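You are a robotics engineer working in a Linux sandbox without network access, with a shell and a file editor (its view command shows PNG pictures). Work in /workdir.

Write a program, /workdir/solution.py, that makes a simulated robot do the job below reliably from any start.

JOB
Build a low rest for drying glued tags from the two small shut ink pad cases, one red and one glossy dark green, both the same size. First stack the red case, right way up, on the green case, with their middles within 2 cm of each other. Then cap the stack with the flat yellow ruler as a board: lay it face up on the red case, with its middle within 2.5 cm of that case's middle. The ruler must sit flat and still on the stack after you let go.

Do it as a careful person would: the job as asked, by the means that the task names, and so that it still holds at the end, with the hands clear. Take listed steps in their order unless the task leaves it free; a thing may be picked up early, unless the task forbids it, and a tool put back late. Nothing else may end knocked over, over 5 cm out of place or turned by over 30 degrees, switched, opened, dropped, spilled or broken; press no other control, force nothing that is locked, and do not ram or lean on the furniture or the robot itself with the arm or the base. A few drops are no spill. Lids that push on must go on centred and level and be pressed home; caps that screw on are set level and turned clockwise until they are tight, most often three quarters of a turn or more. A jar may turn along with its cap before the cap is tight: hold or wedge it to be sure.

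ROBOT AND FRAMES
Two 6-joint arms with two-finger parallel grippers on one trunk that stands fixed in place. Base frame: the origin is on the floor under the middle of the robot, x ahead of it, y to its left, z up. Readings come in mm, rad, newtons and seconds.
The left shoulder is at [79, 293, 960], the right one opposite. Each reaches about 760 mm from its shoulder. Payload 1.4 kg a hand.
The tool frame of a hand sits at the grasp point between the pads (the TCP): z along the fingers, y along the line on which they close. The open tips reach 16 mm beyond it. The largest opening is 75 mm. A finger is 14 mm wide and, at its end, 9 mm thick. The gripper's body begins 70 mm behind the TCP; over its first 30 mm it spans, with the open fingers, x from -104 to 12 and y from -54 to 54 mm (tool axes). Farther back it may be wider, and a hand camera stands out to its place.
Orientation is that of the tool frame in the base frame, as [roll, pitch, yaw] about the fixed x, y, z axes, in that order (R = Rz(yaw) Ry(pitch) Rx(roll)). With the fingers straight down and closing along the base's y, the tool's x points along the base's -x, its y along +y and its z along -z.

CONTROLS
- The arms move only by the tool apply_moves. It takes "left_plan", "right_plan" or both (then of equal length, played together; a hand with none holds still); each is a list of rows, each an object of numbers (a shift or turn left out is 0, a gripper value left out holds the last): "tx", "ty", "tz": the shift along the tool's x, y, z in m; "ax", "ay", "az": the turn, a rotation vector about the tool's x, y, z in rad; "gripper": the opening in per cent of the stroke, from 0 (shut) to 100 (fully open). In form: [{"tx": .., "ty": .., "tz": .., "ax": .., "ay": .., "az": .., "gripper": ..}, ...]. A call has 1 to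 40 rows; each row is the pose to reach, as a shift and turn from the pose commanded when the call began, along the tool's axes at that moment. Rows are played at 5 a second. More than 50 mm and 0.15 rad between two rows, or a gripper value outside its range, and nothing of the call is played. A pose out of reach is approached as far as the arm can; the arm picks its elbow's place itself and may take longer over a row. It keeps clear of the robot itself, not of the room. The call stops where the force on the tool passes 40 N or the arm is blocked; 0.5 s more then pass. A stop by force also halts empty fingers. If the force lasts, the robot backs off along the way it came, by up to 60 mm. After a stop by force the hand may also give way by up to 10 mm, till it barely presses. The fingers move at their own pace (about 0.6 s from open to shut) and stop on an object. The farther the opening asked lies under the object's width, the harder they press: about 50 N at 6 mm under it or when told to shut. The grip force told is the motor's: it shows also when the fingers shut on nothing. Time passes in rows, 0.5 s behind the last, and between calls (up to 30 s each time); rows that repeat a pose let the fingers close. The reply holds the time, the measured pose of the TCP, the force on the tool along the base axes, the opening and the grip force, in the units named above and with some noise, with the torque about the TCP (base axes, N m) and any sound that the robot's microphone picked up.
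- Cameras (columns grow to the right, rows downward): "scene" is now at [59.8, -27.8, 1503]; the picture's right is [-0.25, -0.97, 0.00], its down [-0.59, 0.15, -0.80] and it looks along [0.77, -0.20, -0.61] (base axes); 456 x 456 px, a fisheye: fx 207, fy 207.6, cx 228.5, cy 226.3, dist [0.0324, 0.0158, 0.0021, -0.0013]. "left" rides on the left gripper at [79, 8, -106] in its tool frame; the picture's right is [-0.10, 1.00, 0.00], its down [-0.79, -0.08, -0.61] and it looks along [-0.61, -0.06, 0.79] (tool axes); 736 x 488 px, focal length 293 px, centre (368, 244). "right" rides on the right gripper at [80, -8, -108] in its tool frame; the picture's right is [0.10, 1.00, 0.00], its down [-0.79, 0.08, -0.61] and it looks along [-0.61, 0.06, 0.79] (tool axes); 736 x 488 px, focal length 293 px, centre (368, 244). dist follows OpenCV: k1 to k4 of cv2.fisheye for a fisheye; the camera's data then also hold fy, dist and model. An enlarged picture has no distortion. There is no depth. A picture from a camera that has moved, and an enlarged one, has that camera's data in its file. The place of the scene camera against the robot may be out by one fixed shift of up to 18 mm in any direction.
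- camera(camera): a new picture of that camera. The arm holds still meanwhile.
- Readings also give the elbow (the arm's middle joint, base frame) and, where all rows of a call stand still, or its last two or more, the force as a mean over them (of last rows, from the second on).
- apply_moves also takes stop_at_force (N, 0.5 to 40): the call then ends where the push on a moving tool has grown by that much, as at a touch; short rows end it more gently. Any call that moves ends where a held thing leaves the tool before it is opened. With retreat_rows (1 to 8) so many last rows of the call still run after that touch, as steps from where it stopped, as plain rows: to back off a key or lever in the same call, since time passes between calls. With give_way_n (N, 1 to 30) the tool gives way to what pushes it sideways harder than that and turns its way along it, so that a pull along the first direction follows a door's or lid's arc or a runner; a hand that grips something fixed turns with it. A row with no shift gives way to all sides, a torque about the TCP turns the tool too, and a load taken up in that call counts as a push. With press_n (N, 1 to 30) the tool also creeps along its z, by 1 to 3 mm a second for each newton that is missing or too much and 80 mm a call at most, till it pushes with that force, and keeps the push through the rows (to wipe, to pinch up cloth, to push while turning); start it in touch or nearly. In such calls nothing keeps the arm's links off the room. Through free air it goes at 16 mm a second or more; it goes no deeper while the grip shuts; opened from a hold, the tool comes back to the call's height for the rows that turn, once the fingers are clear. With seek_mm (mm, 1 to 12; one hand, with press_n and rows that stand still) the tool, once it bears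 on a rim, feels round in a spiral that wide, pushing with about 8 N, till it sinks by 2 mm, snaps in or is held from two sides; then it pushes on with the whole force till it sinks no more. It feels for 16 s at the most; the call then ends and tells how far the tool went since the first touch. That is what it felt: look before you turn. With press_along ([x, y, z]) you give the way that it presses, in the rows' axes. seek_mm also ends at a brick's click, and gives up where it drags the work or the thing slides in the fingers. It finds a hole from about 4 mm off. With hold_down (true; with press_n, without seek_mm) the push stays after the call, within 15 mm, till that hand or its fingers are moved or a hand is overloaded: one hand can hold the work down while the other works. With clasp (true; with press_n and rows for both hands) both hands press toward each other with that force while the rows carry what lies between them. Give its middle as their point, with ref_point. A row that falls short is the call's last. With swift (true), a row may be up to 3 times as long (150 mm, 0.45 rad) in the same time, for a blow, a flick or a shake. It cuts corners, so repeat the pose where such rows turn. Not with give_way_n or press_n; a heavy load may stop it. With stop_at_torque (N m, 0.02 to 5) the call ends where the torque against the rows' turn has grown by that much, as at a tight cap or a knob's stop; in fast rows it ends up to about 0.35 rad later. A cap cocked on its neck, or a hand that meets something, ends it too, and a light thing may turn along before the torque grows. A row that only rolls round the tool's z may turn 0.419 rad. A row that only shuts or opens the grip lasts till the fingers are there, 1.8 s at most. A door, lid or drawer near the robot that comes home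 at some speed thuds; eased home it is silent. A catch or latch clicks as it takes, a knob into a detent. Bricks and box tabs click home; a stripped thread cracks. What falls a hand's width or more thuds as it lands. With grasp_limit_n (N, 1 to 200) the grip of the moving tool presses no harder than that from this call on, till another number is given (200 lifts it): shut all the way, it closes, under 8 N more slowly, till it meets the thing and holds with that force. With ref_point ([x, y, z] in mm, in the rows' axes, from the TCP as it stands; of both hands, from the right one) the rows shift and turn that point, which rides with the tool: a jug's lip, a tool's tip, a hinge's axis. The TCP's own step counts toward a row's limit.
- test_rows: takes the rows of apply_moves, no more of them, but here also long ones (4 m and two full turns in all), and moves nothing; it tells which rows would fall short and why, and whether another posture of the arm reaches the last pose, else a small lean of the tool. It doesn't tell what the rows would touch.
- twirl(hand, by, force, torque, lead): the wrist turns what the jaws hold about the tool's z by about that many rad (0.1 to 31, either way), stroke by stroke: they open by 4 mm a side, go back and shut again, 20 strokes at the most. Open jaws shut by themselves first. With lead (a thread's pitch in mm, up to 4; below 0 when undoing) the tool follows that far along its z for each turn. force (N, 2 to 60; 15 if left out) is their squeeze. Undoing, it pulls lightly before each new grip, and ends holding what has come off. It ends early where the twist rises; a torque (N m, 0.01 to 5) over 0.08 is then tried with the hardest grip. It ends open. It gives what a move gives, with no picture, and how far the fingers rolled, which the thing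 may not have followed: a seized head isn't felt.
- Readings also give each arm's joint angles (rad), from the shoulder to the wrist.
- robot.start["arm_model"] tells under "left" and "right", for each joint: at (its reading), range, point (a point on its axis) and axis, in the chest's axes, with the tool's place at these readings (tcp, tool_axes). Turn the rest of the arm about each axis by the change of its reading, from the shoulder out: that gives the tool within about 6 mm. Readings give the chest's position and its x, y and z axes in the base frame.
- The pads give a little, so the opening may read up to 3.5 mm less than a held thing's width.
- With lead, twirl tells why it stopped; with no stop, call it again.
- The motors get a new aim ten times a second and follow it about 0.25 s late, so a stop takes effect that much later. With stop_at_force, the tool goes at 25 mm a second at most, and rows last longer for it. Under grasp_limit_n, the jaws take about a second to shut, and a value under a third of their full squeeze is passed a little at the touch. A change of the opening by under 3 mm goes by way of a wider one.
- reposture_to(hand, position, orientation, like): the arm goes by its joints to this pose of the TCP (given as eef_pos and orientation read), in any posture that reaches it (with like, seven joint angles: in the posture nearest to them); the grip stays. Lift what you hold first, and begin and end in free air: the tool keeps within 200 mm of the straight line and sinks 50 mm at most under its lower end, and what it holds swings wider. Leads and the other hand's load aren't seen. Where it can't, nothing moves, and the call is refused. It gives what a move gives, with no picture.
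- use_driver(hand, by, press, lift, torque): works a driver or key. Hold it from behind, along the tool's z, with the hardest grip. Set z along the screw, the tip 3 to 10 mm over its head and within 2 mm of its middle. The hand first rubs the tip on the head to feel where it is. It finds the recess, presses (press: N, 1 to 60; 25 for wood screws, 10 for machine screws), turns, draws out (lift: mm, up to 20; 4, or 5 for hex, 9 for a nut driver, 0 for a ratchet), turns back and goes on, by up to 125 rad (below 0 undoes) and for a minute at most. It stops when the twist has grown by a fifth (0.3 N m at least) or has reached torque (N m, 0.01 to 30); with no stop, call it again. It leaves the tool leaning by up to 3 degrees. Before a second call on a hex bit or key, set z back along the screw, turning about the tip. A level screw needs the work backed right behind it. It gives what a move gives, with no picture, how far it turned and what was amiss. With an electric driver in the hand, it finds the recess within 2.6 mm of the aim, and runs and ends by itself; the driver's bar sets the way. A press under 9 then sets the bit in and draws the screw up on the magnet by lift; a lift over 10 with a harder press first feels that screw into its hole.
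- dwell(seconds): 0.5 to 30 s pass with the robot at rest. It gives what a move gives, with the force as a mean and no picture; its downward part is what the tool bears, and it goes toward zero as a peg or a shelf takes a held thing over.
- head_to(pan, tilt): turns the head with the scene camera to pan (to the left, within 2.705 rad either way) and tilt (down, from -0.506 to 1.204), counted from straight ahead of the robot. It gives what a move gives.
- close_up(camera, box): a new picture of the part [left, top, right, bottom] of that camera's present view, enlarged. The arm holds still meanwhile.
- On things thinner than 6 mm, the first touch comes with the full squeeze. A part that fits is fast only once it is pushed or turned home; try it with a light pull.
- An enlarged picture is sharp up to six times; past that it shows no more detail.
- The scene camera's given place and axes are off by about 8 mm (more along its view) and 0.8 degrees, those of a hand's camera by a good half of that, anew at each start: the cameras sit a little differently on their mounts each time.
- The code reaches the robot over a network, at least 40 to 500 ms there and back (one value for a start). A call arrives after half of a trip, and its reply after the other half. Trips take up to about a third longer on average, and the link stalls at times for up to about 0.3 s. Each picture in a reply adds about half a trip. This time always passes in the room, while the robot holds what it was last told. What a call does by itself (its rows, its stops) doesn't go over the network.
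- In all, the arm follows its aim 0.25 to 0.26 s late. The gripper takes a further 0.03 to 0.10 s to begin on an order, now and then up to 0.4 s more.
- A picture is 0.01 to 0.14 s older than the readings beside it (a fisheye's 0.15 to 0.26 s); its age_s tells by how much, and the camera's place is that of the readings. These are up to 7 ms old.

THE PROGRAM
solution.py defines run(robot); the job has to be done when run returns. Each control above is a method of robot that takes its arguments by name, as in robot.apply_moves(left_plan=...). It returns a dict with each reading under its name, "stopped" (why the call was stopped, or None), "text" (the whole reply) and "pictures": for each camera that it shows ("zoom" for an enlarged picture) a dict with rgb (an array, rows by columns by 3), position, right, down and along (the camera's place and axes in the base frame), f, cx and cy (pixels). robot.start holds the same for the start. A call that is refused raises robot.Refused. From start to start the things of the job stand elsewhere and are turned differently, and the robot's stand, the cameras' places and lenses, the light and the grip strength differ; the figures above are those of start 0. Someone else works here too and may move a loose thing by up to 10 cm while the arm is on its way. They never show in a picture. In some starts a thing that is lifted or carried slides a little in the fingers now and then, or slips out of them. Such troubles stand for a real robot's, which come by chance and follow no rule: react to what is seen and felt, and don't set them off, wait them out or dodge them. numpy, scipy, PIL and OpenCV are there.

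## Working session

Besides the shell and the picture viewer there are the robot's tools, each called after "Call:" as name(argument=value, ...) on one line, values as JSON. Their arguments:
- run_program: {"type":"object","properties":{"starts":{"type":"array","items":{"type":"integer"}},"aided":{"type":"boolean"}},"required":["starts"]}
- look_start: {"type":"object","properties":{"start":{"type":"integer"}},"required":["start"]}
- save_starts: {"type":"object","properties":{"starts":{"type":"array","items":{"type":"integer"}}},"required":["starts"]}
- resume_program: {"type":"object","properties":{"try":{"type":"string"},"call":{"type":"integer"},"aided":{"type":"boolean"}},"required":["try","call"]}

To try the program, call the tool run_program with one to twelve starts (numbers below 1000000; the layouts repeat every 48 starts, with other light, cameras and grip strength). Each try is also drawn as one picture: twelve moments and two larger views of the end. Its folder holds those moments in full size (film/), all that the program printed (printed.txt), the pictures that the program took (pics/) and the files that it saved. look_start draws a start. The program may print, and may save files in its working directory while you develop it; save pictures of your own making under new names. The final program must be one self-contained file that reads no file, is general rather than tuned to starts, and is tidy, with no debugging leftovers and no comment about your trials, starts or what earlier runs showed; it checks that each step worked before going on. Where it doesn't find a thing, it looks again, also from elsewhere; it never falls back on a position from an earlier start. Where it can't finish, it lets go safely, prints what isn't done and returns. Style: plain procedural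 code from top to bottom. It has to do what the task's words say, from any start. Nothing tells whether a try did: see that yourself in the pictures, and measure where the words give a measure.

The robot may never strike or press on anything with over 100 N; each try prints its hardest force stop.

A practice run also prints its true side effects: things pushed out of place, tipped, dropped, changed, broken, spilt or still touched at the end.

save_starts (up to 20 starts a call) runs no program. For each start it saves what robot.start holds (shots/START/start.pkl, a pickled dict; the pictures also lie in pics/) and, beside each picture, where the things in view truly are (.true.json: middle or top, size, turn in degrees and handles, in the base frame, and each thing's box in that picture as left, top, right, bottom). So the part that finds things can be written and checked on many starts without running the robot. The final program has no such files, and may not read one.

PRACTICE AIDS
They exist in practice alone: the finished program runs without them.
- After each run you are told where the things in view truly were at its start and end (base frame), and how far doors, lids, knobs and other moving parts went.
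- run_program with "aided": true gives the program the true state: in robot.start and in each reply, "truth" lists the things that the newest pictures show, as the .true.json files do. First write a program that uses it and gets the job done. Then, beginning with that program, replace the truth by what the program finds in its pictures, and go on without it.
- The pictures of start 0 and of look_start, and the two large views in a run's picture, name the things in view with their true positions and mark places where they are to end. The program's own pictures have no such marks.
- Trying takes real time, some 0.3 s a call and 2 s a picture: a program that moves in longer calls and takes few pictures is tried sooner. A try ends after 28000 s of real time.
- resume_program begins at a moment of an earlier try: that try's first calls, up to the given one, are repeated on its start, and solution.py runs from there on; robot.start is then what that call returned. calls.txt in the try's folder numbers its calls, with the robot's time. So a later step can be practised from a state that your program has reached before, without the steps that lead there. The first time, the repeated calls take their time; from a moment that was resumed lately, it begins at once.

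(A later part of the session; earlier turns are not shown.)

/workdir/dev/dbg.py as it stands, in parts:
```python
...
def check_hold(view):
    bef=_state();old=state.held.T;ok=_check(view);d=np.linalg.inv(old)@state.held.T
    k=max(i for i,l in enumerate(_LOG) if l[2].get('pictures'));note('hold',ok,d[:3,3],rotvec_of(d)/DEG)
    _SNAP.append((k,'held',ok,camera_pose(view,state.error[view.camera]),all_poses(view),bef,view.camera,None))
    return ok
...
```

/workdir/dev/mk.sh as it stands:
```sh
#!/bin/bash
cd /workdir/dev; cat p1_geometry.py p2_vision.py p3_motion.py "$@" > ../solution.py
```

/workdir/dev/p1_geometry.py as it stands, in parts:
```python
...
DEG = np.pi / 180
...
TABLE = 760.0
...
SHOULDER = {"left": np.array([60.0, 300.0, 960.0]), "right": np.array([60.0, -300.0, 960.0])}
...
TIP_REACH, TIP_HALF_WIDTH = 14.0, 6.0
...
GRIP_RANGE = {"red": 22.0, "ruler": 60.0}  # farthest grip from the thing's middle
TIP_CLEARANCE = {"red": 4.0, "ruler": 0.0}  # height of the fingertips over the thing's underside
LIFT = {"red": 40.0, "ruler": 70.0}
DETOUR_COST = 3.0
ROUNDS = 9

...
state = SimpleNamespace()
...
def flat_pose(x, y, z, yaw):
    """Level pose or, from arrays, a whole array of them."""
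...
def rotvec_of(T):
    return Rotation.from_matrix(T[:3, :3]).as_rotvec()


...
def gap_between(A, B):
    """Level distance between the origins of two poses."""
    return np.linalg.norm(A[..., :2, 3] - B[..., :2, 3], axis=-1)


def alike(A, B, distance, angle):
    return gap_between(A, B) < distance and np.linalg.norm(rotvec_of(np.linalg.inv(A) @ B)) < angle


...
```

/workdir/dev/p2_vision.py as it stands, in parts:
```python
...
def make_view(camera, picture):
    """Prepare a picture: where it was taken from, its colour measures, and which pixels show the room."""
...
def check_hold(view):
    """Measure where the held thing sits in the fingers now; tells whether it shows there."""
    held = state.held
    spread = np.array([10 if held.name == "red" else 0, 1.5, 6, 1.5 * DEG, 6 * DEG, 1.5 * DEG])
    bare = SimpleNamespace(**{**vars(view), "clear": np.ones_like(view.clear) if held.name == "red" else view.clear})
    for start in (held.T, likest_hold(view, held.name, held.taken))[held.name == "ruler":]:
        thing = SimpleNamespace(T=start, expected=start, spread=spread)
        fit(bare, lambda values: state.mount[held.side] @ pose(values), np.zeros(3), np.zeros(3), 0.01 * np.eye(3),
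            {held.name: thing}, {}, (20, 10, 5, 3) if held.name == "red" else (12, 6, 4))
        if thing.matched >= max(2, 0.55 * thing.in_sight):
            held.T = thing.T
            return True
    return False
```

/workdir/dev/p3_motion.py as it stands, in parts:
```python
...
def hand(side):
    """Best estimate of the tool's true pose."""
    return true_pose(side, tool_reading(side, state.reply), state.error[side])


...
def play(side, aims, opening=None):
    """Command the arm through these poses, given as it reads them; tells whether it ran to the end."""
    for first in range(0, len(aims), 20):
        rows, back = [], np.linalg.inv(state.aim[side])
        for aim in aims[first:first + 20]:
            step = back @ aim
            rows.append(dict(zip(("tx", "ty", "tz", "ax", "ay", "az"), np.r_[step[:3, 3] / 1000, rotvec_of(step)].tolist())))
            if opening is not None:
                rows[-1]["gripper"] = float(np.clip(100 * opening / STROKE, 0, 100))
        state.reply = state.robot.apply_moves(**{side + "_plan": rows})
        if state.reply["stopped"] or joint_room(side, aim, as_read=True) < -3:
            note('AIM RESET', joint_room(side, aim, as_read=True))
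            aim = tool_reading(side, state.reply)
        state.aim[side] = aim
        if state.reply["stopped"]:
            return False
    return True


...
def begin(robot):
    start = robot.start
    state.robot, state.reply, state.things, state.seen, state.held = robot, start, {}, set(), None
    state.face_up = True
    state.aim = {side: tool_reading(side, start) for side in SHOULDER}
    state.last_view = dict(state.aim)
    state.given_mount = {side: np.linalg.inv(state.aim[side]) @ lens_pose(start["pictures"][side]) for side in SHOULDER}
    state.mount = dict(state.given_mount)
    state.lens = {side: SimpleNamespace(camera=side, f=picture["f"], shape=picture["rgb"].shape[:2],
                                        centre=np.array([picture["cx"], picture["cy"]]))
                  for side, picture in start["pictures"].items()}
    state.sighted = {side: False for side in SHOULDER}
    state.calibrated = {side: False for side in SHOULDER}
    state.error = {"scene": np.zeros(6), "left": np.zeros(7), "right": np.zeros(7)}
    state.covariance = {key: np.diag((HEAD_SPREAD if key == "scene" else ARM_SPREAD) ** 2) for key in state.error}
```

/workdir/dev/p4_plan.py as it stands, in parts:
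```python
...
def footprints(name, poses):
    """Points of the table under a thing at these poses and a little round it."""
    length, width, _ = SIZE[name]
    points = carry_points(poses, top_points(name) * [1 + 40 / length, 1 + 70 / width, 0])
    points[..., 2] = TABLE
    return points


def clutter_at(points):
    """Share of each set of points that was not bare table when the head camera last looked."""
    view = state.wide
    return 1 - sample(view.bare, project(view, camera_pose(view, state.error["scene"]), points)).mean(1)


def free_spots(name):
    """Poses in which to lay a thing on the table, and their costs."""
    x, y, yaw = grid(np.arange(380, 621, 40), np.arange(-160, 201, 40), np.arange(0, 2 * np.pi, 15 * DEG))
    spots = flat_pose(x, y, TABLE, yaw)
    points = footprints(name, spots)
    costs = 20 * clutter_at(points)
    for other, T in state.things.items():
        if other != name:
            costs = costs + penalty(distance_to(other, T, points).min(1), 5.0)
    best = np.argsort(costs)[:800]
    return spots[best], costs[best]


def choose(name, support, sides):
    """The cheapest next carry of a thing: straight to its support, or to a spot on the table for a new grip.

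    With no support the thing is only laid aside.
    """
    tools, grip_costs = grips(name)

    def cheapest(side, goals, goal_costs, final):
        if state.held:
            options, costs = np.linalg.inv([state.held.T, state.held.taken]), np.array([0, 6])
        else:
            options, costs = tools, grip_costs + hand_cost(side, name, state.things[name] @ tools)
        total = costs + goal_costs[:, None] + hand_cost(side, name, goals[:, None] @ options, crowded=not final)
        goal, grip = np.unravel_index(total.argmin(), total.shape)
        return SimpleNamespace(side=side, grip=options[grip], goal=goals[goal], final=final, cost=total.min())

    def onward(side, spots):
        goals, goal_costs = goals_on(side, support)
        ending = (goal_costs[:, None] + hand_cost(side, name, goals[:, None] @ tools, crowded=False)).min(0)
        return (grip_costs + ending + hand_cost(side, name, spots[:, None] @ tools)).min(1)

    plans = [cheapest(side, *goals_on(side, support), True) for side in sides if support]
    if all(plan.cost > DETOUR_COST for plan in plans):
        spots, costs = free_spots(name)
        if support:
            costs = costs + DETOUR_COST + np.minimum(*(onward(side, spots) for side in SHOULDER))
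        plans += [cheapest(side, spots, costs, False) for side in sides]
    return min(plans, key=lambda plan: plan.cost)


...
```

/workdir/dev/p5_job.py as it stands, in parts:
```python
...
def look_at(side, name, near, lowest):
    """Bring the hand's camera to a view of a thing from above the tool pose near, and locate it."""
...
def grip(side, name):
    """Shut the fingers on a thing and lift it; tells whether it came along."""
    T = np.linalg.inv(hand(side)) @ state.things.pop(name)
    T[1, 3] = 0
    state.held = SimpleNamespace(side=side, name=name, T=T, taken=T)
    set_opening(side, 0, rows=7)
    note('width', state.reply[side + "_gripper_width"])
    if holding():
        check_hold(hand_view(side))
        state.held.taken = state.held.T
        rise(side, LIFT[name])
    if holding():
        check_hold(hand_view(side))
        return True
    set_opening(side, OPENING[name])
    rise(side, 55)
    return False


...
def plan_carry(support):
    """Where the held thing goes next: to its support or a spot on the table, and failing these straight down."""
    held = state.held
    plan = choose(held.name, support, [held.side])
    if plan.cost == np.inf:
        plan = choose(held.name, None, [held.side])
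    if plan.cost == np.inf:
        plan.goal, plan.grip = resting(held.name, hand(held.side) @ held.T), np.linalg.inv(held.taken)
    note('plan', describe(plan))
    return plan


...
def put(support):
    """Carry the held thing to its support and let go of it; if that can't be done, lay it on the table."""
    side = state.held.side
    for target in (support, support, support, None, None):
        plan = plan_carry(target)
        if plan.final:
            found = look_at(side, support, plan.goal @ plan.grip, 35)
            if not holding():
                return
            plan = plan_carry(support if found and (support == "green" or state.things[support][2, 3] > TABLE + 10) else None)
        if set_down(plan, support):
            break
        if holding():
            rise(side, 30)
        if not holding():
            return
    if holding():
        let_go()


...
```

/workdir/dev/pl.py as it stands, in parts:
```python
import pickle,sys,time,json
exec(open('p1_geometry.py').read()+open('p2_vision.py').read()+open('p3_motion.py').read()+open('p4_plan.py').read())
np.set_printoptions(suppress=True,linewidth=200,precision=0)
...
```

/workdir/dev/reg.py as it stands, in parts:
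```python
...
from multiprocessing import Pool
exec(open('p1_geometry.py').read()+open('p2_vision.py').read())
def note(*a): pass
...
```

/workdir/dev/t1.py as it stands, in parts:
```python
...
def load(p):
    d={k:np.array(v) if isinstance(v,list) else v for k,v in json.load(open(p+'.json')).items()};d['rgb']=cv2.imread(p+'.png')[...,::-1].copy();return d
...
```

View /workdir/pics/a.png

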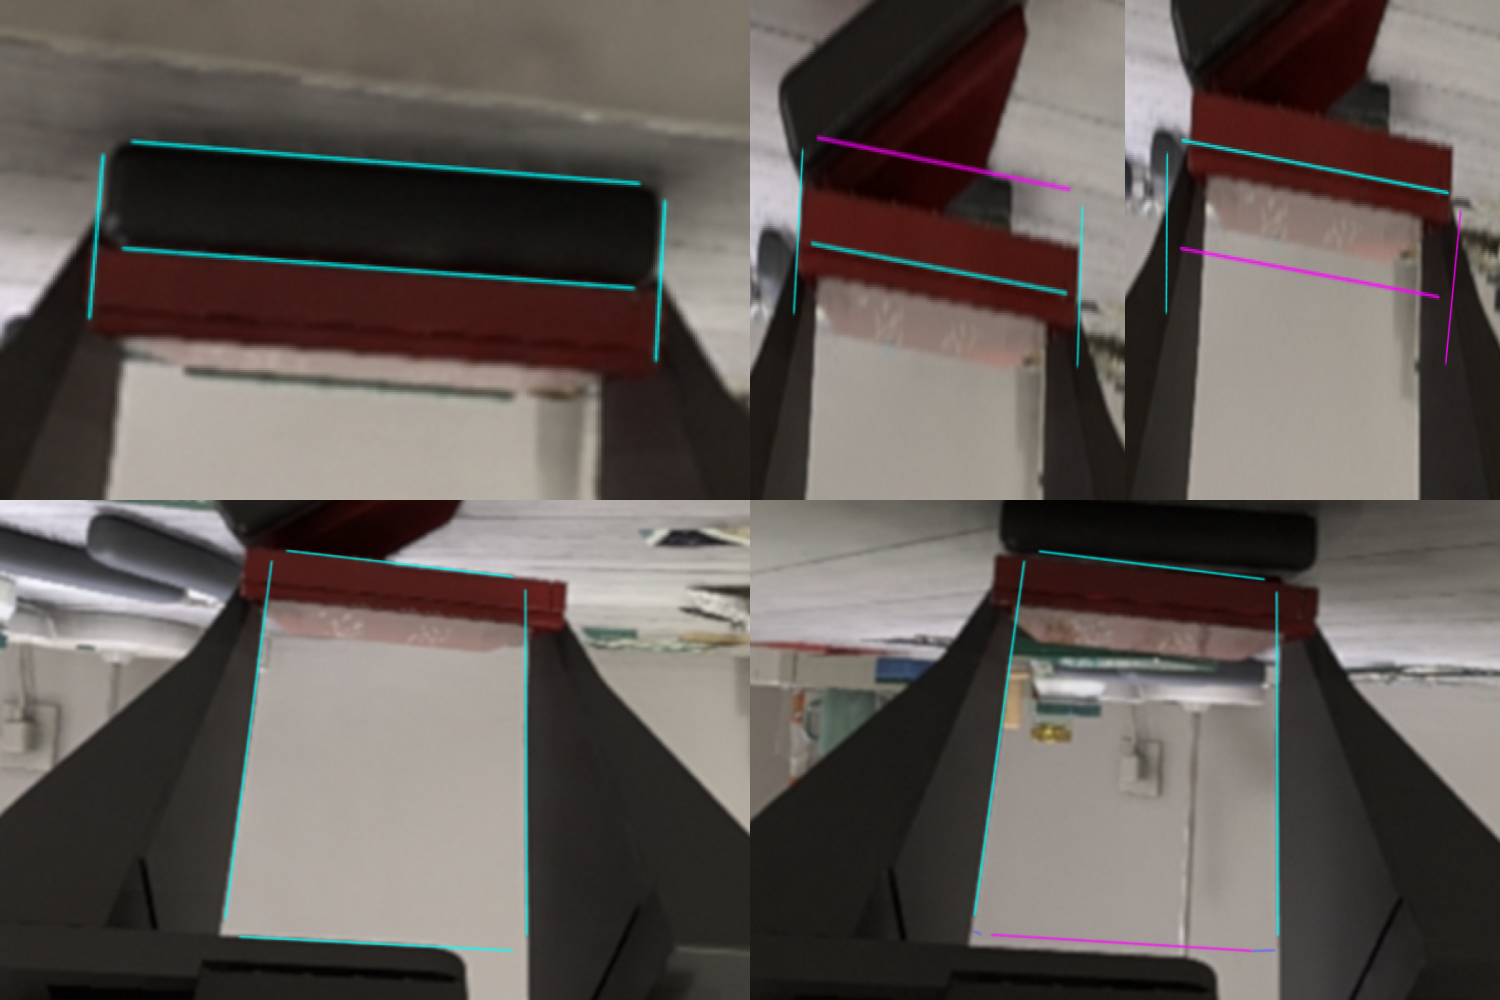

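```bash
cd /workdir/dev; python - <<'P'
import re
def sub(f,a,b):
    s=open(f).read();assert s.count(a)==1,(f,a,s.count(a));open(f,'w').write(s.replace(a,b))
sub('p1_geometry.py','TIP_CLEARANCE = {"red": 4.0,','TIP_CLEARANCE = {"red": 2.5,')
sub('p1_geometry.py','ROUNDS = 9','ROUNDS = 12')
sub('p2_vision.py','''    """Measure where the held thing sits in the fingers now; tells whether it shows there."""
    held = state.held
''','''    """Measure where the held thing sits in the fingers now and how far it has sunk; tells whether it shows there."""
    held = state.held
    held.sunk = np.inf
''')
sub('p2_vision.py','''        if thing.matched >= max(2, 0.55 * thing.in_sight):
            held.T = thing.T
''','''        if thing.matched >= max(2, 0.55 * thing.in_sight) and alike(np.linalg.inv(held.taken) @ thing.T, np.eye(4), 30, 35 * DEG):
            held.T = thing.T
            held.sunk = (np.linalg.inv(held.T) - np.linalg.inv(held.taken))[2] @ [0, 0, TIP_REACH, 1]
''')
sub('p4_plan.py','''    spots = flat_pose(x, y, TABLE, yaw)
    points = footprints(name, spots)
    costs = 20 * clutter_at(points)
''','''    spots = flat_pose(x, y, TABLE, yaw)
    costs = 20 * clutter_at(footprints(name, spots))
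    if state.held and state.held.origin[2, 3] < TABLE + 1:
        spots, costs = np.r_[spots, [state.held.origin]], np.r_[costs, 0]
    points = footprints(name, spots)
''')
sub('p4_plan.py','''        if support:
            costs = costs + DETOUR_COST + np.minimum(*(onward(side, spots) for side in SHOULDER))
''','''        if support:
            costs = costs + DETOUR_COST + np.minimum(*(onward(side, spots) for side in SHOULDER))
        elif state.held:
            costs = costs + gap_between(spots, hand(state.held.side) @ state.held.T) / 30
''')
sub('p5_job.py','''    T = np.linalg.inv(hand(side)) @ state.things.pop(name)
    T[1, 3] = 0
    state.held = SimpleNamespace(side=side, name=name, T=T, taken=T)
''','''    origin = state.things.pop(name)
    T = np.linalg.inv(hand(side)) @ origin
    T[1, 3] = 0
    state.held = SimpleNamespace(side=side, name=name, origin=origin, T=T, taken=T)
    state.grips += 1
''')
sub('p5_job.py','''    """Where the held thing goes next: to its support or a spot on the table, and failing these straight down."""
    held = state.held
    plan = choose(held.name, support, [held.side])
''','''    """Where the held thing goes next: to its support or a spot on the table, and failing these straight down.

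    A case that has sunk in the fingers can swing open and hang by its lid, so it is laid down for a new grip.
    """
    held = state.held
    loose = held.name == "red" and held.sunk > 6 and state.grips < 5
    if loose: note('NOTE loose', held.sunk)
    plan = choose(held.name, None if loose else support, [held.side])
''')
sub('p5_job.py','''found = look_at(side, support, plan.goal @ plan.grip, 35)''','''found = look_at(side, support, plan.goal @ plan.grip, 45 if support == "green" else 35)''')
sub('p3_motion.py','    state.face_up = True\n','    state.face_up, state.grips = True, 0\n')
sub('p3_motion.py','''        state.reply = state.robot.apply_moves(**{side + "_plan": rows})
''','''        try:
            state.reply = state.robot.apply_moves(**{side + "_plan": rows})
        except state.robot.Refused as refusal:
            print(f"A move was refused: {refusal}")
            return False
''')
sub('dbg.py',"note('hold',ok,d[:3,3],rotvec_of(d)/DEG)","note('hold',ok,d[:3,3],rotvec_of(d)/DEG,state.held.name,'sunk %.1f'%state.held.sunk)")
P
./mk.sh p4_plan.py p5_job.py dbg.py; OMP_NUM_THREADS=1 python reg.py -n held 015 016 017 2>&1 | tail -30 | cut -c1-160
```

```text
015_start2: 10 looks, 0 failed
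015_start3: 10 looks, 0 failed
015_start5: 13 looks, 0 failed
016_start6: 14 looks, 0 failed
017_start0: 14 looks, 2 failed
  124 left held was False now False inhand [69.2 -0.2 16.2] pitch -50.3 yaw -0.2 roll 0.2
  129 left held was False now False inhand [69.2 -0.2 16.2] pitch -50.3 yaw -0.2 roll 0.2
017_start15: 11 looks, 0 failed
017_start21: 17 looks, 0 failed
017_start30: 14 looks, 0 failed
017_start4: 15 looks, 3 failed
  30 right held was False now False inhand [-23.3   0.1  17. ] pitch 131.2 yaw -0.1 roll 0.2
  32 right held was True now True inhand [-18.    1.5  20.3] pitch 109.5 yaw 0.6 roll -0.2 diff [-41.5  -2.1  29.4] [  3.  128.4   4.3]
  34 right held was True now False inhand [-14.4  -1.   31. ] pitch -122.1 yaw 0.1 roll 3.8
  44 right held was True now False inhand [-13.4  -1.3  31.5] pitch -121.1 yaw -0.3 roll 4.1
017_start8: 14 looks, 0 failed
```

```bash
cd /workdir/dev; cat reg.py | head -60; cat base.py | head -40
```

```text
# regression over snapshots: python reg.py [-a] [-n name] RUN...
import pickle,sys,glob,copy,time
from multiprocessing import Pool
exec(open('p1_geometry.py').read()+open('p2_vision.py').read())
def note(*a): pass
np.set_printoptions(suppress=True,linewidth=200,precision=1)
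A=sys.argv[1:];ALL='-a' in A;A=[a for a in A if a!='-a'];NAME=None
if '-n' in A: i=A.index('-n');NAME=A[i+1];del A[i:i+2]
def one(d):
    cv2.setNumThreads(1)
    L=pickle.load(open(d+'/log.pkl','rb'));S=pickle.load(open(d+'/snap.pkl','rb'));out=[];n=f=0
    for s in S:
        vars(state).update(copy.deepcopy(s[5]));pic=list(L[s[0]][2]['pictures'].values())[0]
        if state.held and not hasattr(state.held,'taken'): state.held.taken=state.held.T
        name=state.held.name if s[1]=='held' else s[1]
        if NAME and NAME not in (name,s[1]): continue
        v=make_view(s[6],pic);n+=1
        if s[1]=='held':
            ok=check_hold(v);T=state.held.T;new=all_poses(v)[name]
            txt=f'inhand {np.linalg.inv(T)[:3,3]} pitch {np.arctan2(T[2,0],T[0,0])/DEG:.1f} yaw {np.arcsin(T[1,0])/DEG:.1f} roll {np.arcsin(T[1,2])/DEG:.1f}'
        else:
            ok=locate(v,s[1],s[7]);new=state.things.get(name);txt=''
        dd=0
        if ok and s[2]:
            e=camera_pose(v,state.error[v.camera]);dT=np.linalg.inv(np.linalg.inv(s[3])@s[4][name])@np.linalg.inv(e)@new
            dd=max(np.linalg.norm(dT[:3,3])/3,np.linalg.norm(rotvec_of(dT))/DEG/2);txt+=f' diff {dT[:3,3]} {rotvec_of(dT)/DEG}'
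        f+=not ok
        if ALL or ok!=s[2] or not ok or dd>1: out.append(f'  {s[0]} {s[6]} {s[1]} was {s[2]} now {ok} {txt}')
    return f'{d[8:]}: {n} looks, {f} failed\n'+'\n'.join(out)
if __name__=='__main__':
    D=[d for a in A for d in sorted(glob.glob(f'../runs/{a}*')) if glob.glob(d+'/snap.pkl')]
    with Pool(2) as p:
        for r in p.imap(one,D): print(r.strip())
import numpy as np, pickle, cv2
from scipy.spatial.transform import Rotation as Rot
LOG=[]
def tool_R(az,tilt):
    f=np.array([np.cos(az),np.sin(az),0]);y=np.array([-f[1],f[0],0]);z=f*np.sin(tilt)+np.array([0,0,-np.cos(tilt)])
    return np.column_stack([np.cross(y,z),y,z])
def pose(r,s): return np.array(r[s+'_eef_pos']),Rot.from_euler('xyz',r[s+'_orientation']).as_matrix()
class S: pass
def init(robot):
    S.robot=robot;S.r=robot.start;S.cmd={s:pose(robot.start,s) for s in('left','right')}
    LOG.append(('start',robot.start))
def call(name,tag='',**k):
    r=getattr(S.robot,name)(**k); LOG.append((name+':'+tag,r))
    if 'left_eef_pos' in r: S.r=r
    return r
def rows(s,p,R,n=None,grip=None,step=35):
    p0,R0=S.cmd[s];d=R0.T@(p-p0);v=Rot.from_matrix(R0.T@R).as_rotvec()
    if n is None: n=int(max(np.linalg.norm(d)/step,np.linalg.norm(v)/0.11))+1
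    out=[]
    for i in range(1,n+1):
        a=i/n;r=dict(zip(('tx','ty','tz','ax','ay','az'),map(float,np.r_[d*a/1000,v*a])))
        if grip is not None:r['gripper']=grip
        out.append(r)
    return out
def go(s,p,R,grip=None,hold=2,step=35,**k):
    p=np.array(p,float);pl=rows(s,p,R,grip=grip,step=step);pl+= [pl[-1]]*hold
    r=call('apply_moves',**{s+'_plan':pl},**k);S.cmd[s]=(p,R)
    pm,Rm=pose(r,s)
    if 0: print(s,'cmd',p.round(0),'err',(pm-p).round(1),np.degrees(Rot.from_matrix(R.T@Rm).as_rotvec()).round(1),'F',r[s+'_contact_force'],'w',r[s+'_gripper_width'],r['stopped'],list(r['pictures']),'t',r['time_s'])
    return r
def project(c,P):
    d=np.atleast_2d(P)-c['position'];x,y,z=d@c['right'],d@c['down'],d@c['along']
    if c.get('model')=='fisheye':
        rr=np.hypot(x,y);th=np.arctan2(rr,z);k=c['dist'];td=th*(1+k[0]*th**2+k[1]*th**4+k[2]*th**6+k[3]*th**8)
        return np.c_[c['cx']+c['f']*td*x/rr,c['cy']+c['fy']*td*y/rr]
    return np.c_[c['cx']+c['f']*x/z,c['cy']+c['f']*y/z]
def save():
    pickle.dump(LOG,open('log.pkl','wb'))
def truth(r):
    t=r['truth'];return t['things'] if isinstance(t,dict) else t
```

```bash
cd /workdir/dev; cat > hr.py <<'P'
# red holds: sunk, matched, colours
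import pickle,sys,glob,copy
exec(open('p1_geometry.py').read()+open('p2_vision.py').read())
def note(*a): pass
np.set_printoptions(suppress=True,linewidth=200,precision=1)
_fit=fit;F=[]
def fit(*a):
    r=_fit(*a);F.append(list(a[5].values())[0]);return r
for d in [d for a in sys.argv[1:] for d in sorted(glob.glob(f'../runs/{a}*')) if glob.glob(d+'/snap.pkl')]:
    L=pickle.load(open(d+'/log.pkl','rb'));S=pickle.load(open(d+'/snap.pkl','rb'));o=[]
    for s in S:
        if s[1]!='held' or s[5]['held'].name!='red': continue
        vars(state).update(copy.deepcopy(s[5]));pic=list(L[s[0]][2]['pictures'].values())[0]
        if not hasattr(state.held,'taken'): state.held.taken=state.held.T
        v=make_view(s[6],pic);F.clear();ok=check_hold(v);h=state.held
        g=np.linalg.inv(h.taken)
        o.append(f'{s[0]}:{"" if ok else "FAIL "}{h.sunk:.0f} {F[-1].matched}/{F[-1].in_sight}')
    print(d[8:],'tilt %.0f'%(np.arctan2(-g[2,0],-g[2,2])/DEG),' | '.join(o))
P
OMP_NUM_THREADS=1 python hr.py 01[1-7]
```

```text
011_start1 tilt 28 24:-0 7/7 | 29:-0 7/7 | 31:-0 7/7 | 33:-0 7/7 | 45:0 7/7
012_start1 tilt 28 
013_start1 tilt 28 
014_start1 tilt 28 
015_start2 tilt 20 25:0 7/7 | 30:-0 7/7 | 32:-0 7/7 | 34:-0 7/7 | 45:-0 6/7
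015_start3 tilt 50 166:-0 4/4 | 171:0 4/4 | 173:0 4/4 | 175:-0 4/4 | 191:1 4/4
015_start5 tilt 35 36:-1 7/7 | 41:0 7/7 | 43:3 7/7 | 45:5 7/7 | 56:5 7/7
016_start6 tilt 34 23:0 5/7 | 28:0 6/7 | 30:0 7/7 | 32:0 7/7 | 44:0 7/7
017_start0 tilt 48 27:-1 7/7 | 32:0 7/7 | 35:-0 7/7 | 47:-2 5/7 | 77:-2 4/4 | 82:-0 4/4 | 84:0 3/4 | 86:0 3/4 | 96:-1 4/4
017_start15 tilt 49 28:-1 4/4 | 60:-3 4/4 | 65:2 4/4 | 67:2 4/4 | 69:2 4/4 | 82:2 4/4
017_start21 tilt 46 44:-3 5/7 | 49:-0 6/7 | 52:0 7/7 | 64:0 7/7 | 94:-3 4/4 | 127:-2 4/4 | 132:-1 4/4 | 134:-1 4/4 | 136:-1 4/4 | 146:-1 4/4
017_start30 tilt 50 25:-1 4/4 | 30:0 3/4 | 32:-0 4/4 | 34:-1 4/4 | 45:-1 4/4
017_start4 tilt 48 25:-0 4/4 | 30:FAIL inf 2/4 | 32:8 3/4 | 34:FAIL inf 1/4 | 44:FAIL inf 2/4 | 75:-1 4/4 | 80:0 4/4 | 82:1 4/4 | 84:0 4/4 | 95:0 4/4
017_start8 tilt 45 26:-2 4/4 | 31:-1 4/4 | 33:-1 4/4 | 35:-0 4/4 | 45:-0 4/4
```

```bash
cd /workdir/dev; sed -i 's/TIP_CLEARANCE = {"red": 2.5,/TIP_CLEARANCE = {"red": 3.0,/' p1_geometry.py; ./mk.sh p4_plan.py p5_job.py dbg.py; python -c "import ast;ast.parse(open('../solution.py').read())"
```

```text
(no output)
```

Call:
run_program(starts=[4,7,9,10,11,12,13,14], aided=true)

```text
start 4: the program ran to its end; ended at 217 s after 140 calls; force stops 0; side effects: none; picture: runs/018_start4/film.png
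truly, at the start (base frame, mm): ink pad middle [598.0, -129.0, 768.0], turned -126.0 degrees; ink pad middle [689.0, 5.0, 768.0], turned -28.0 degrees; ruler middle [462.0, 217.0, 761.0], turned -139.0 degrees; card scrap middle [481.0, 361.0, 760.0], turned -31.0 degrees; gift tag middle [371.0, 470.0, 760.0], turned 53.0 degrees; red ink pad lid middle [596.0, -128.0, 778.0], turned to -0.0 degrees (shut 0.0, open 150.0); patterned paper strip middle [672.0, 245.0, 761.0]; green ink pad lid middle [688.0, 3.0, 778.0], turned to -0.0 degrees (shut 0.0, open 150.0)
truly, at the end (base frame, mm): ink pad middle [685.0, 3.0, 788.0], turned -155.0 degrees; ink pad middle [689.0, 5.0, 768.0], turned -28.0 degrees; ruler middle [686.0, 3.0, 801.0], turned 155.0 degrees; gift tag middle [371.0, 470.0, 760.0], turned 53.0 degrees; gift tag middle [311.0, 523.0, 760.0], turned 40.0 degrees; gift tag middle [261.0, 587.0, 760.0], turned 57.0 degrees; journal card middle [456.0, 541.0, 760.0], turned -49.0 degrees; card scrap middle [481.0, 361.0, 760.0], turned -31.0 degrees; journal card middle [392.0, 612.0, 760.0], turned -40.0 degrees; journal card middle [318.0, 672.0, 760.0], turned -52.0 degrees; corner rounder lever middle [587.0, 510.0, 809.0], turned to -0.0 degrees (shut 0.0, open 16.0); corner rounder middle [576.0, 499.0, 783.0], turned -45.0 degrees; rubber stamp middle [537.0, 630.0, 773.0], turned -41.0 degrees; rubber stamp middle [484.0, 683.0, 773.0], turned -50.0 degrees
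truly, parts that move: red ink pad lid turns from 0 (shut) to 150 (open) degrees: -0 at the start, -0 to 0.1 on the way, -0 at the end; green ink pad lid turns from 0 (shut) to 150 (open) degrees: -0 at the start, -0 to -0 on the way, -0 at the end; corner rounder lever turns from 0 (shut) to 16 (open) degrees: -0 at the start, -0 to -0 on the way, -0 at the end; corner rounder punch slides from 0 (shut) to 7 (open) mm: -0 at the start, -0 to -0 on the way, -0 at the end; punch pliers handle turns from 0 (shut) to 19 (open) degrees: -0 at the start, -0 to -0 on the way, -0 at the end; finished flipbook cover turns from 0 (shut) to 160 (open) degrees: -0 at the start, -0 to -0 on the way, -0 at the end; closure flap turns from 0 (shut) to 178 (open) degrees: 163 at the start, 163 to 163 on the way, 163 at the end; finished flipbook flap turns from -8 (shut) to 150 (open) degrees: -0 at the start, -0 to -0 on the way, -0 at the end
The red case lies on the green one, and the ruler on top.

start 7: the program ran to its end; ended at 236 s after 185 calls; force stops 0; side effects: none; picture: runs/018_start7/film.png
truly, at the start (base frame, mm): ink pad middle [390.0, 61.0, 768.0], turned -13.0 degrees; ink pad middle [619.0, -11.0, 768.0], turned 94.0 degrees; ruler middle [491.0, 157.0, 761.0], turned 132.0 degrees; red ink pad lid middle [390.0, 59.0, 778.0], turned to -0.0 degrees (shut 0.0, open 150.0); card scrap middle [410.0, 431.0, 760.0], turned -31.0 degrees; black card strip middle [529.0, 352.0, 760.0]; green ink pad lid middle [621.0, -10.0, 778.0], turned to -0.0 degrees (shut 0.0, open 150.0); patterned paper strip middle [601.0, 316.0, 761.0]; gift tag middle [301.0, 541.0, 760.0], turned 53.0 degrees
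truly, at the end (base frame, mm): ink pad middle [621.0, -11.0, 788.0], turned 23.0 degrees; ink pad middle [619.0, -11.0, 768.0], turned 94.0 degrees; ruler middle [619.0, -11.0, 801.0], turned 149.0 degrees; gift tag middle [301.0, 541.0, 760.0], turned 53.0 degrees; card scrap middle [410.0, 431.0, 760.0], turned -31.0 degrees; gift tag middle [240.0, 594.0, 760.0], turned 40.0 degrees; journal card middle [385.0, 612.0, 760.0], turned -49.0 degrees; corner rounder lever middle [517.0, 580.0, 809.0], turned to -0.0 degrees (shut 0.0, open 16.0); journal card middle [322.0, 682.0, 760.0], turned -40.0 degrees; corner rounder middle [506.0, 569.0, 783.0], turned -45.0 degrees; rubber stamp middle [414.0, 753.0, 773.0], turned -50.0 degrees; patterned paper strip middle [601.0, 316.0, 761.0]
truly, parts that move: red ink pad lid turns from 0 (shut) to 150 (open) degrees: -0 at the start, -0 to 3.3 on the way, -0 at the end; green ink pad lid turns from 0 (shut) to 150 (open) degrees: -0 at the start, -0 to -0 on the way, -0 at the end; corner rounder lever turns from 0 (shut) to 16 (open) degrees: -0 at the start, -0 to -0 on the way, -0 at the end; finished flipbook cover turns from 0 (shut) to 160 (open) degrees: -0 at the start, -0 to -0 on the way, -0 at the end; punch pliers handle turns from 0 (shut) to 19 (open) degrees: -0 at the start, -0 to -0 on the way, -0 at the end; white flipbook page turns from 0 (shut) to 125 (open) degrees: -0 at the start, -0 to -0 on the way, -0 at the end; finished flipbook flap turns from -8 (shut) to 150 (open) degrees: -0 at the start, -0 to -0 on the way, -0 at the end; closure flap turns from 0 (shut) to 178 (open) degrees: 163 at the start, 163 to 163 on the way, 163 at the end
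The red case lies on the green one, and the ruler on top.

start 9: the program ran to its end; ended at 142 s after 119 calls; force stops 0; side effects: none; picture: runs/018_start9/film.png
truly, at the start (base frame, mm): ink pad middle [467.0, 11.0, 768.0], turned -134.0 degrees; ink pad middle [693.0, -88.0, 768.0], turned 18.0 degrees; ruler middle [563.0, 167.0, 761.0], turned -60.0 degrees; red ink pad lid middle [465.0, 13.0, 778.0], turned to -0.0 degrees (shut 0.0, open 150.0); green ink pad lid middle [694.0, -90.0, 778.0], turned to -0.0 degrees (shut 0.0, open 150.0); card scrap middle [481.0, 361.0, 760.0], turned -31.0 degrees
truly, at the end (base frame, mm): ink pad middle [696.0, -87.0, 788.0], turned -163.0 degrees; ink pad middle [693.0, -88.0, 768.0], turned 18.0 degrees; ruler middle [701.0, -91.0, 801.0], turned -32.0 degrees; gift tag middle [311.0, 523.0, 760.0], turned 40.0 degrees; gift tag middle [371.0, 470.0, 760.0], turned 53.0 degrees; gift tag middle [262.0, 587.0, 760.0], turned 57.0 degrees; journal card middle [392.0, 612.0, 760.0], turned -40.0 degrees; journal card middle [456.0, 541.0, 760.0], turned -49.0 degrees; journal card middle [318.0, 672.0, 760.0], turned -52.0 degrees; card scrap middle [481.0, 361.0, 760.0], turned -31.0 degrees; corner rounder lever middle [587.0, 510.0, 809.0], turned to -0.0 degrees (shut 0.0, open 16.0); rubber stamp middle [484.0, 682.0, 773.0], turned -50.0 degrees; rubber stamp middle [537.0, 629.0, 773.0], turned -41.0 degrees; corner rounder middle [576.0, 499.0, 783.0], turned -45.0 degrees
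truly, parts that move: red ink pad lid turns from 0 (shut) to 150 (open) degrees: -0 at the start, -0 to -0 on the way, -0 at the end; green ink pad lid turns from 0 (shut) to 150 (open) degrees: -0 at the start, -0 to -0 on the way, -0 at the end; corner rounder lever turns from 0 (shut) to 16 (open) degrees: -0 at the start, -0 to -0 on the way, -0 at the end; corner rounder punch slides from 0 (shut) to 7 (open) mm: -0 at the start, -0 to -0 on the way, -0 at the end; punch pliers handle turns from 0 (shut) to 19 (open) degrees: -0 at the start, -0 to -0 on the way, -0 at the end; finished flipbook cover turns from 0 (shut) to 160 (open) degrees: -0 at the start, -0 to -0 on the way, -0 at the end; white flipbook page turns from 0 (shut) to 125 (open) degrees: -0 at the start, -0 to -0 on the way, -0 at the end; finished flipbook flap turns from -8 (shut) to 150 (open) degrees: -0 at the start, -0 to -0 on the way, -0 at the end
The red case lies on the green one, and the ruler on top.

start 10: the program ran to its end; ended at 166 s after 142 calls; force stops 0; side effects: ruler on the floor; ruler was dropped, not set down; picture: runs/018_start10/film.png
truly, at the start (base frame, mm): ink pad middle [512.0, -6.0, 768.0], turned 82.0 degrees; ink pad middle [671.0, -173.0, 768.0], turned 46.0 degrees; ruler middle [346.0, 110.0, 761.0], turned 11.0 degrees; red ink pad lid middle [514.0, -6.0, 778.0], turned to -0.0 degrees (shut 0.0, open 150.0); card scrap middle [410.0, 361.0, 760.0], turned -31.0 degrees; black card strip middle [529.0, 282.0, 760.0]; green ink pad lid middle [673.0, -175.0, 778.0], turned to -0.0 degrees (shut 0.0, open 150.0)
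truly, at the end (base frame, mm): ink pad middle [680.0, -177.0, 788.0], turned 12.0 degrees; ink pad middle [671.0, -173.0, 768.0], turned 46.0 degrees; ruler middle [418.0, -221.0, 1.0], turned 91.0 degrees; gift tag middle [301.0, 470.0, 760.0], turned 53.0 degrees; gift tag middle [240.0, 523.0, 760.0], turned 40.0 degrees; journal card middle [385.0, 541.0, 760.0], turned -49.0 degrees; card scrap middle [410.0, 361.0, 760.0], turned -31.0 degrees; journal card middle [322.0, 612.0, 760.0], turned -40.0 degrees; gift tag middle [191.0, 587.0, 760.0], turned 57.0 degrees; corner rounder lever middle [517.0, 510.0, 809.0], turned to -0.0 degrees (shut 0.0, open 16.0); corner rounder middle [506.0, 499.0, 783.0], turned -45.0 degrees; journal card middle [247.0, 672.0, 760.0], turned -52.0 degrees; rubber stamp middle [467.0, 629.0, 773.0], turned -41.0 degrees; rubber stamp middle [414.0, 682.0, 773.0], turned -50.0 degrees; black card strip middle [529.0, 282.0, 760.0]; white chenille tie middle [628.0, 383.0, 763.0]
truly, parts that move: red ink pad lid turns from 0 (shut) to 150 (open) degrees: -0 at the start, -0 to -0 on the way, -0 at the end; green ink pad lid turns from 0 (shut) to 150 (open) degrees: -0 at the start, -0 to -0 on the way, -0 at the end; corner rounder lever turns from 0 (shut) to 16 (open) degrees: -0 at the start, -0 to -0 on the way, -0 at the end; embosser lever turns from 0 (shut) to 28 (open) degrees: -0 at the start, -0 to -0 on the way, -0 at the end; corner rounder punch slides from 0 (shut) to 7 (open) mm: -0 at the start, -0 to -0 on the way, -0 at the end; punch pliers handle turns from 0 (shut) to 19 (open) degrees: -0 at the start, -0 to -0 on the way, -0 at the end; finished flipbook cover turns from 0 (shut) to 160 (open) degrees: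 -0 at the start, -0 to -0 on the way, -0 at the end; finished flipbook flap turns from -8 (shut) to 150 (open) degrees: -0 at the start, -0 to -0 on the way, -0 at the end
Not done: could not find the ruler.

start 11: the program ran to its end; ended at 194 s after 120 calls; force stops 0; side effects: none; picture: runs/018_start11/film.png
truly, at the start (base frame, mm): ink pad middle [422.0, -22.0, 768.0], turned 87.0 degrees; ink pad middle [652.0, -115.0, 768.0], turned 137.0 degrees; ruler middle [363.0, 187.0, 761.0], turned -87.0 degrees; red ink pad lid middle [424.0, -22.0, 778.0], turned to -0.0 degrees (shut 0.0, open 150.0); green ink pad lid middle [653.0, -113.0, 778.0], turned to -0.0 degrees (shut 0.0, open 150.0); card scrap middle [410.0, 361.0, 760.0], turned -31.0 degrees; black card strip middle [529.0, 282.0, 760.0]; patterned paper strip middle [601.0, 245.0, 761.0]; gift tag middle [301.0, 470.0, 760.0], turned 53.0 degrees
truly, at the end (base frame, mm): ink pad middle [654.0, -112.0, 788.0], turned 15.0 degrees; ink pad middle [652.0, -115.0, 768.0], turned 137.0 degrees; ruler middle [657.0, -112.0, 801.0], turned -160.0 degrees; gift tag middle [301.0, 470.0, 760.0], turned 53.0 degrees; gift tag middle [240.0, 523.0, 760.0], turned 40.0 degrees; journal card middle [385.0, 541.0, 760.0], turned -49.0 degrees; card scrap middle [410.0, 361.0, 760.0], turned -31.0 degrees; journal card middle [322.0, 612.0, 760.0], turned -40.0 degrees; gift tag middle [191.0, 587.0, 760.0], turned 57.0 degrees; corner rounder lever middle [517.0, 510.0, 809.0], turned to -0.0 degrees (shut 0.0, open 16.0); corner rounder middle [506.0, 499.0, 783.0], turned -45.0 degrees; journal card middle [247.0, 672.0, 760.0], turned -52.0 degrees; rubber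 stamp middle [467.0, 629.0, 773.0], turned -41.0 degrees; rubber stamp middle [414.0, 682.0, 773.0], turned -50.0 degrees; patterned paper strip middle [601.0, 245.0, 761.0]; embosser lever middle [648.0, 641.0, 834.0], turned to -0.0 degrees (shut 0.0, open 28.0)
truly, parts that move: red ink pad lid turns from 0 (shut) to 150 (open) degrees: -0 at the start, -0 to -0 on the way, -0 at the end; green ink pad lid turns from 0 (shut) to 150 (open) degrees: -0 at the start, -0 to -0 on the way, -0 at the end; corner rounder lever turns from 0 (shut) to 16 (open) degrees: -0 at the start, -0 to -0 on the way, -0 at the end; corner rounder punch slides from 0 (shut) to 7 (open) mm: -0 at the start, -0 to -0 on the way, -0 at the end; punch pliers handle turns from 0 (shut) to 19 (open) degrees: -0 at the start, -0 to -0 on the way, -0 at the end; embosser lever turns from 0 (shut) to 28 (open) degrees: -0 at the start, -0 to -0 on the way, -0 at the end
The red case lies on the green one, and the ruler on top.

start 12: the program ran to its end; ended at 181 s after 139 calls; force stops 0; side effects: none; picture: runs/018_start12/film.png
truly, at the start (base frame, mm): ink pad middle [496.0, -15.0, 768.0], turned -109.0 degrees; ink pad middle [659.0, -119.0, 768.0], turned 56.0 degrees; ruler middle [480.0, 90.0, 761.0], turned 37.0 degrees; red ink pad lid middle [494.0, -14.0, 778.0], turned to -0.0 degrees (shut 0.0, open 150.0); black card strip middle [564.0, 317.0, 760.0]; card scrap middle [445.0, 396.0, 760.0], turned -31.0 degrees; green ink pad lid middle [661.0, -120.0, 778.0], turned to -0.0 degrees (shut 0.0, open 150.0); patterned paper strip middle [637.0, 280.0, 761.0]; white chenille tie middle [663.0, 418.0, 763.0]
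truly, at the end (base frame, mm): ink pad middle [663.0, -119.0, 788.0], turned -164.0 degrees; ink pad middle [659.0, -119.0, 768.0], turned 56.0 degrees; ruler middle [666.0, -119.0, 801.0], turned 17.0 degrees; gift tag middle [336.0, 506.0, 760.0], turned 53.0 degrees; gift tag middle [276.0, 559.0, 760.0], turned 40.0 degrees; card scrap middle [445.0, 396.0, 760.0], turned -31.0 degrees; journal card middle [421.0, 576.0, 760.0], turned -49.0 degrees; gift tag middle [226.0, 622.0, 760.0], turned 57.0 degrees; journal card middle [357.0, 647.0, 760.0], turned -40.0 degrees; corner rounder lever middle [552.0, 545.0, 809.0], turned to -0.0 degrees (shut 0.0, open 16.0); corner rounder punch middle [559.0, 552.0, 791.0], slid to -0.0 (shut 0.0, open 7.0); journal card middle [283.0, 707.0, 760.0], turned -52.0 degrees; corner rounder middle [541.0, 534.0, 783.0], turned -45.0 degrees; rubber stamp middle [449.0, 718.0, 773.0], turned -50.0 degrees
truly, parts that move: red ink pad lid turns from 0 (shut) to 150 (open) degrees: -0 at the start, -0 to -0 on the way, -0 at the end; green ink pad lid turns from 0 (shut) to 150 (open) degrees: -0 at the start, -0 to -0 on the way, -0 at the end; corner rounder lever turns from 0 (shut) to 16 (open) degrees: -0 at the start, -0 to -0 on the way, -0 at the end; corner rounder punch slides from 0 (shut) to 7 (open) mm: -0 at the start, -0 to -0 on the way, -0 at the end; punch pliers handle turns from 0 (shut) to 19 (open) degrees: -0 at the start, -0 to -0 on the way, -0 at the end
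The red case lies on the green one, and the ruler on top.

start 13: the program ran to its end; ended at 162 s after 123 calls; force stops 0; side effects: none; picture: runs/018_start13/film.png
truly, at the start (base frame, mm): ink pad middle [457.0, 16.0, 768.0], turned -48.0 degrees; ink pad middle [689.0, -168.0, 768.0], turned 16.0 degrees; ruler middle [549.0, -54.0, 761.0], turned -149.0 degrees; red ink pad lid middle [455.0, 14.0, 778.0], turned to -0.0 degrees (shut 0.0, open 150.0); card scrap middle [410.0, 290.0, 760.0], turned -31.0 degrees; black card strip middle [529.0, 211.0, 760.0]; gift tag middle [301.0, 400.0, 760.0], turned 53.0 degrees; patterned paper strip middle [601.0, 174.0, 761.0]; gift tag middle [240.0, 453.0, 760.0], turned 40.0 degrees; green ink pad lid middle [689.0, -170.0, 778.0], turned to -0.0 degrees (shut 0.0, open 150.0)
truly, at the end (base frame, mm): ink pad middle [692.0, -170.0, 788.0], turned 13.0 degrees; ink pad middle [689.0, -168.0, 768.0], turned 16.0 degrees; ruler middle [692.0, -173.0, 801.0], turned -168.0 degrees; gift tag middle [301.0, 400.0, 760.0], turned 53.0 degrees; gift tag middle [240.0, 453.0, 760.0], turned 40.0 degrees; journal card middle [385.0, 470.0, 760.0], turned -49.0 degrees; journal card middle [322.0, 541.0, 760.0], turned -40.0 degrees; gift tag middle [191.0, 516.0, 760.0], turned 57.0 degrees; journal card middle [247.0, 601.0, 760.0], turned -52.0 degrees; corner rounder lever middle [517.0, 439.0, 809.0], turned to -0.0 degrees (shut 0.0, open 16.0); card scrap middle [410.0, 290.0, 760.0], turned -31.0 degrees; rubber stamp middle [414.0, 612.0, 773.0], turned -50.0 degrees; rubber stamp middle [467.0, 559.0, 773.0], turned -41.0 degrees; corner rounder middle [506.0, 428.0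, 783.0], turned -45.0 degrees; pencil middle [364.0, 739.0, 764.0], turned 47.0 degrees; pencil middle [332.0, 757.0, 764.0], turned 43.0 degrees
truly, parts that move: red ink pad lid turns from 0 (shut) to 150 (open) degrees: -0 at the start, -0 to -0 on the way, -0 at the end; green ink pad lid turns from 0 (shut) to 150 (open) degrees: -0 at the start, -0 to -0 on the way, -0 at the end; corner rounder lever turns from 0 (shut) to 16 (open) degrees: -0 at the start, -0 to -0 on the way, -0 at the end; embosser lever turns from 0 (shut) to 28 (open) degrees: -0 at the start, -0 to -0 on the way, -0 at the end; punch pliers handle turns from 0 (shut) to 19 (open) degrees: -0 at the start, -0 to -0 on the way, -0 at the end; corner rounder punch slides from 0 (shut) to 7 (open) mm: -0 at the start, -0 to -0 on the way, -0 at the end
The red case lies on the green one, and the ruler on top.

start 14: the program ran to its end; ended at 163 s after 117 calls; force stops 0; side effects: none; picture: runs/018_start14/film.png
truly, at the start (base frame, mm): ink pad middle [552.0, -110.0, 768.0], turned -140.0 degrees; ink pad middle [700.0, -69.0, 768.0], turned 101.0 degrees; ruler middle [441.0, 150.0, 761.0], turned 120.0 degrees; card scrap middle [481.0, 361.0, 760.0], turned -31.0 degrees; red ink pad lid middle [550.0, -109.0, 778.0], turned to -0.0 degrees (shut 0.0, open 150.0); patterned paper strip middle [672.0, 245.0, 761.0]; gift tag middle [371.0, 470.0, 760.0], turned 53.0 degrees; green ink pad lid middle [702.0, -69.0, 778.0], turned to -0.0 degrees (shut 0.0, open 150.0); corner rounder lever middle [587.0, 510.0, 809.0], turned to -0.0 degrees (shut 0.0, open 16.0)
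truly, at the end (base frame, mm): ink pad middle [703.0, -68.0, 788.0], turned -160.0 degrees; ink pad middle [700.0, -69.0, 768.0], turned 101.0 degrees; ruler middle [707.0, -69.0, 801.0], turned 151.0 degrees; gift tag middle [311.0, 523.0, 760.0], turned 40.0 degrees; gift tag middle [371.0, 470.0, 760.0], turned 53.0 degrees; gift tag middle [262.0, 587.0, 760.0], turned 57.0 degrees; journal card middle [456.0, 541.0, 760.0], turned -49.0 degrees; journal card middle [392.0, 612.0, 760.0], turned -40.0 degrees; card scrap middle [481.0, 361.0, 760.0], turned -31.0 degrees; journal card middle [318.0, 672.0, 760.0], turned -52.0 degrees; corner rounder lever middle [587.0, 510.0, 809.0], turned to -0.0 degrees (shut 0.0, open 16.0); corner rounder middle [576.0, 499.0, 783.0], turned -45.0 degrees; rubber stamp middle [484.0, 682.0, 773.0], turned -50.0 degrees; rubber stamp middle [537.0, 629.0, 773.0], turned -41.0 degrees
truly, parts that move: red ink pad lid turns from 0 (shut) to 150 (open) degrees: -0 at the start, -0 to -0 on the way, -0 at the end; green ink pad lid turns from 0 (shut) to 150 (open) degrees: -0 at the start, -0 to -0 on the way, -0 at the end; corner rounder lever turns from 0 (shut) to 16 (open) degrees: -0 at the start, -0 to -0 on the way, -0 at the end; corner rounder punch slides from 0 (shut) to 7 (open) mm: -0 at the start, -0 to -0 on the way, -0 at the end; punch pliers handle turns from 0 (shut) to 19 (open) degrees: -0 at the start, -0 to -0 on the way, -0 at the end; finished flipbook cover turns from 0 (shut) to 160 (open) degrees: -0 at the start, -0 to -0 on the way, -0 at the end; white flipbook page turns from 0 (shut) to 125 (open) degrees: -0 at the start, -0 to -0 on the way, -0 at the end; finished flipbook flap turns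 from -8 (shut) to 150 (open) degrees: -0 at the start, -0 to -0 on the way, -0 at the end
The red case lies on the green one, and the ruler on top.
```

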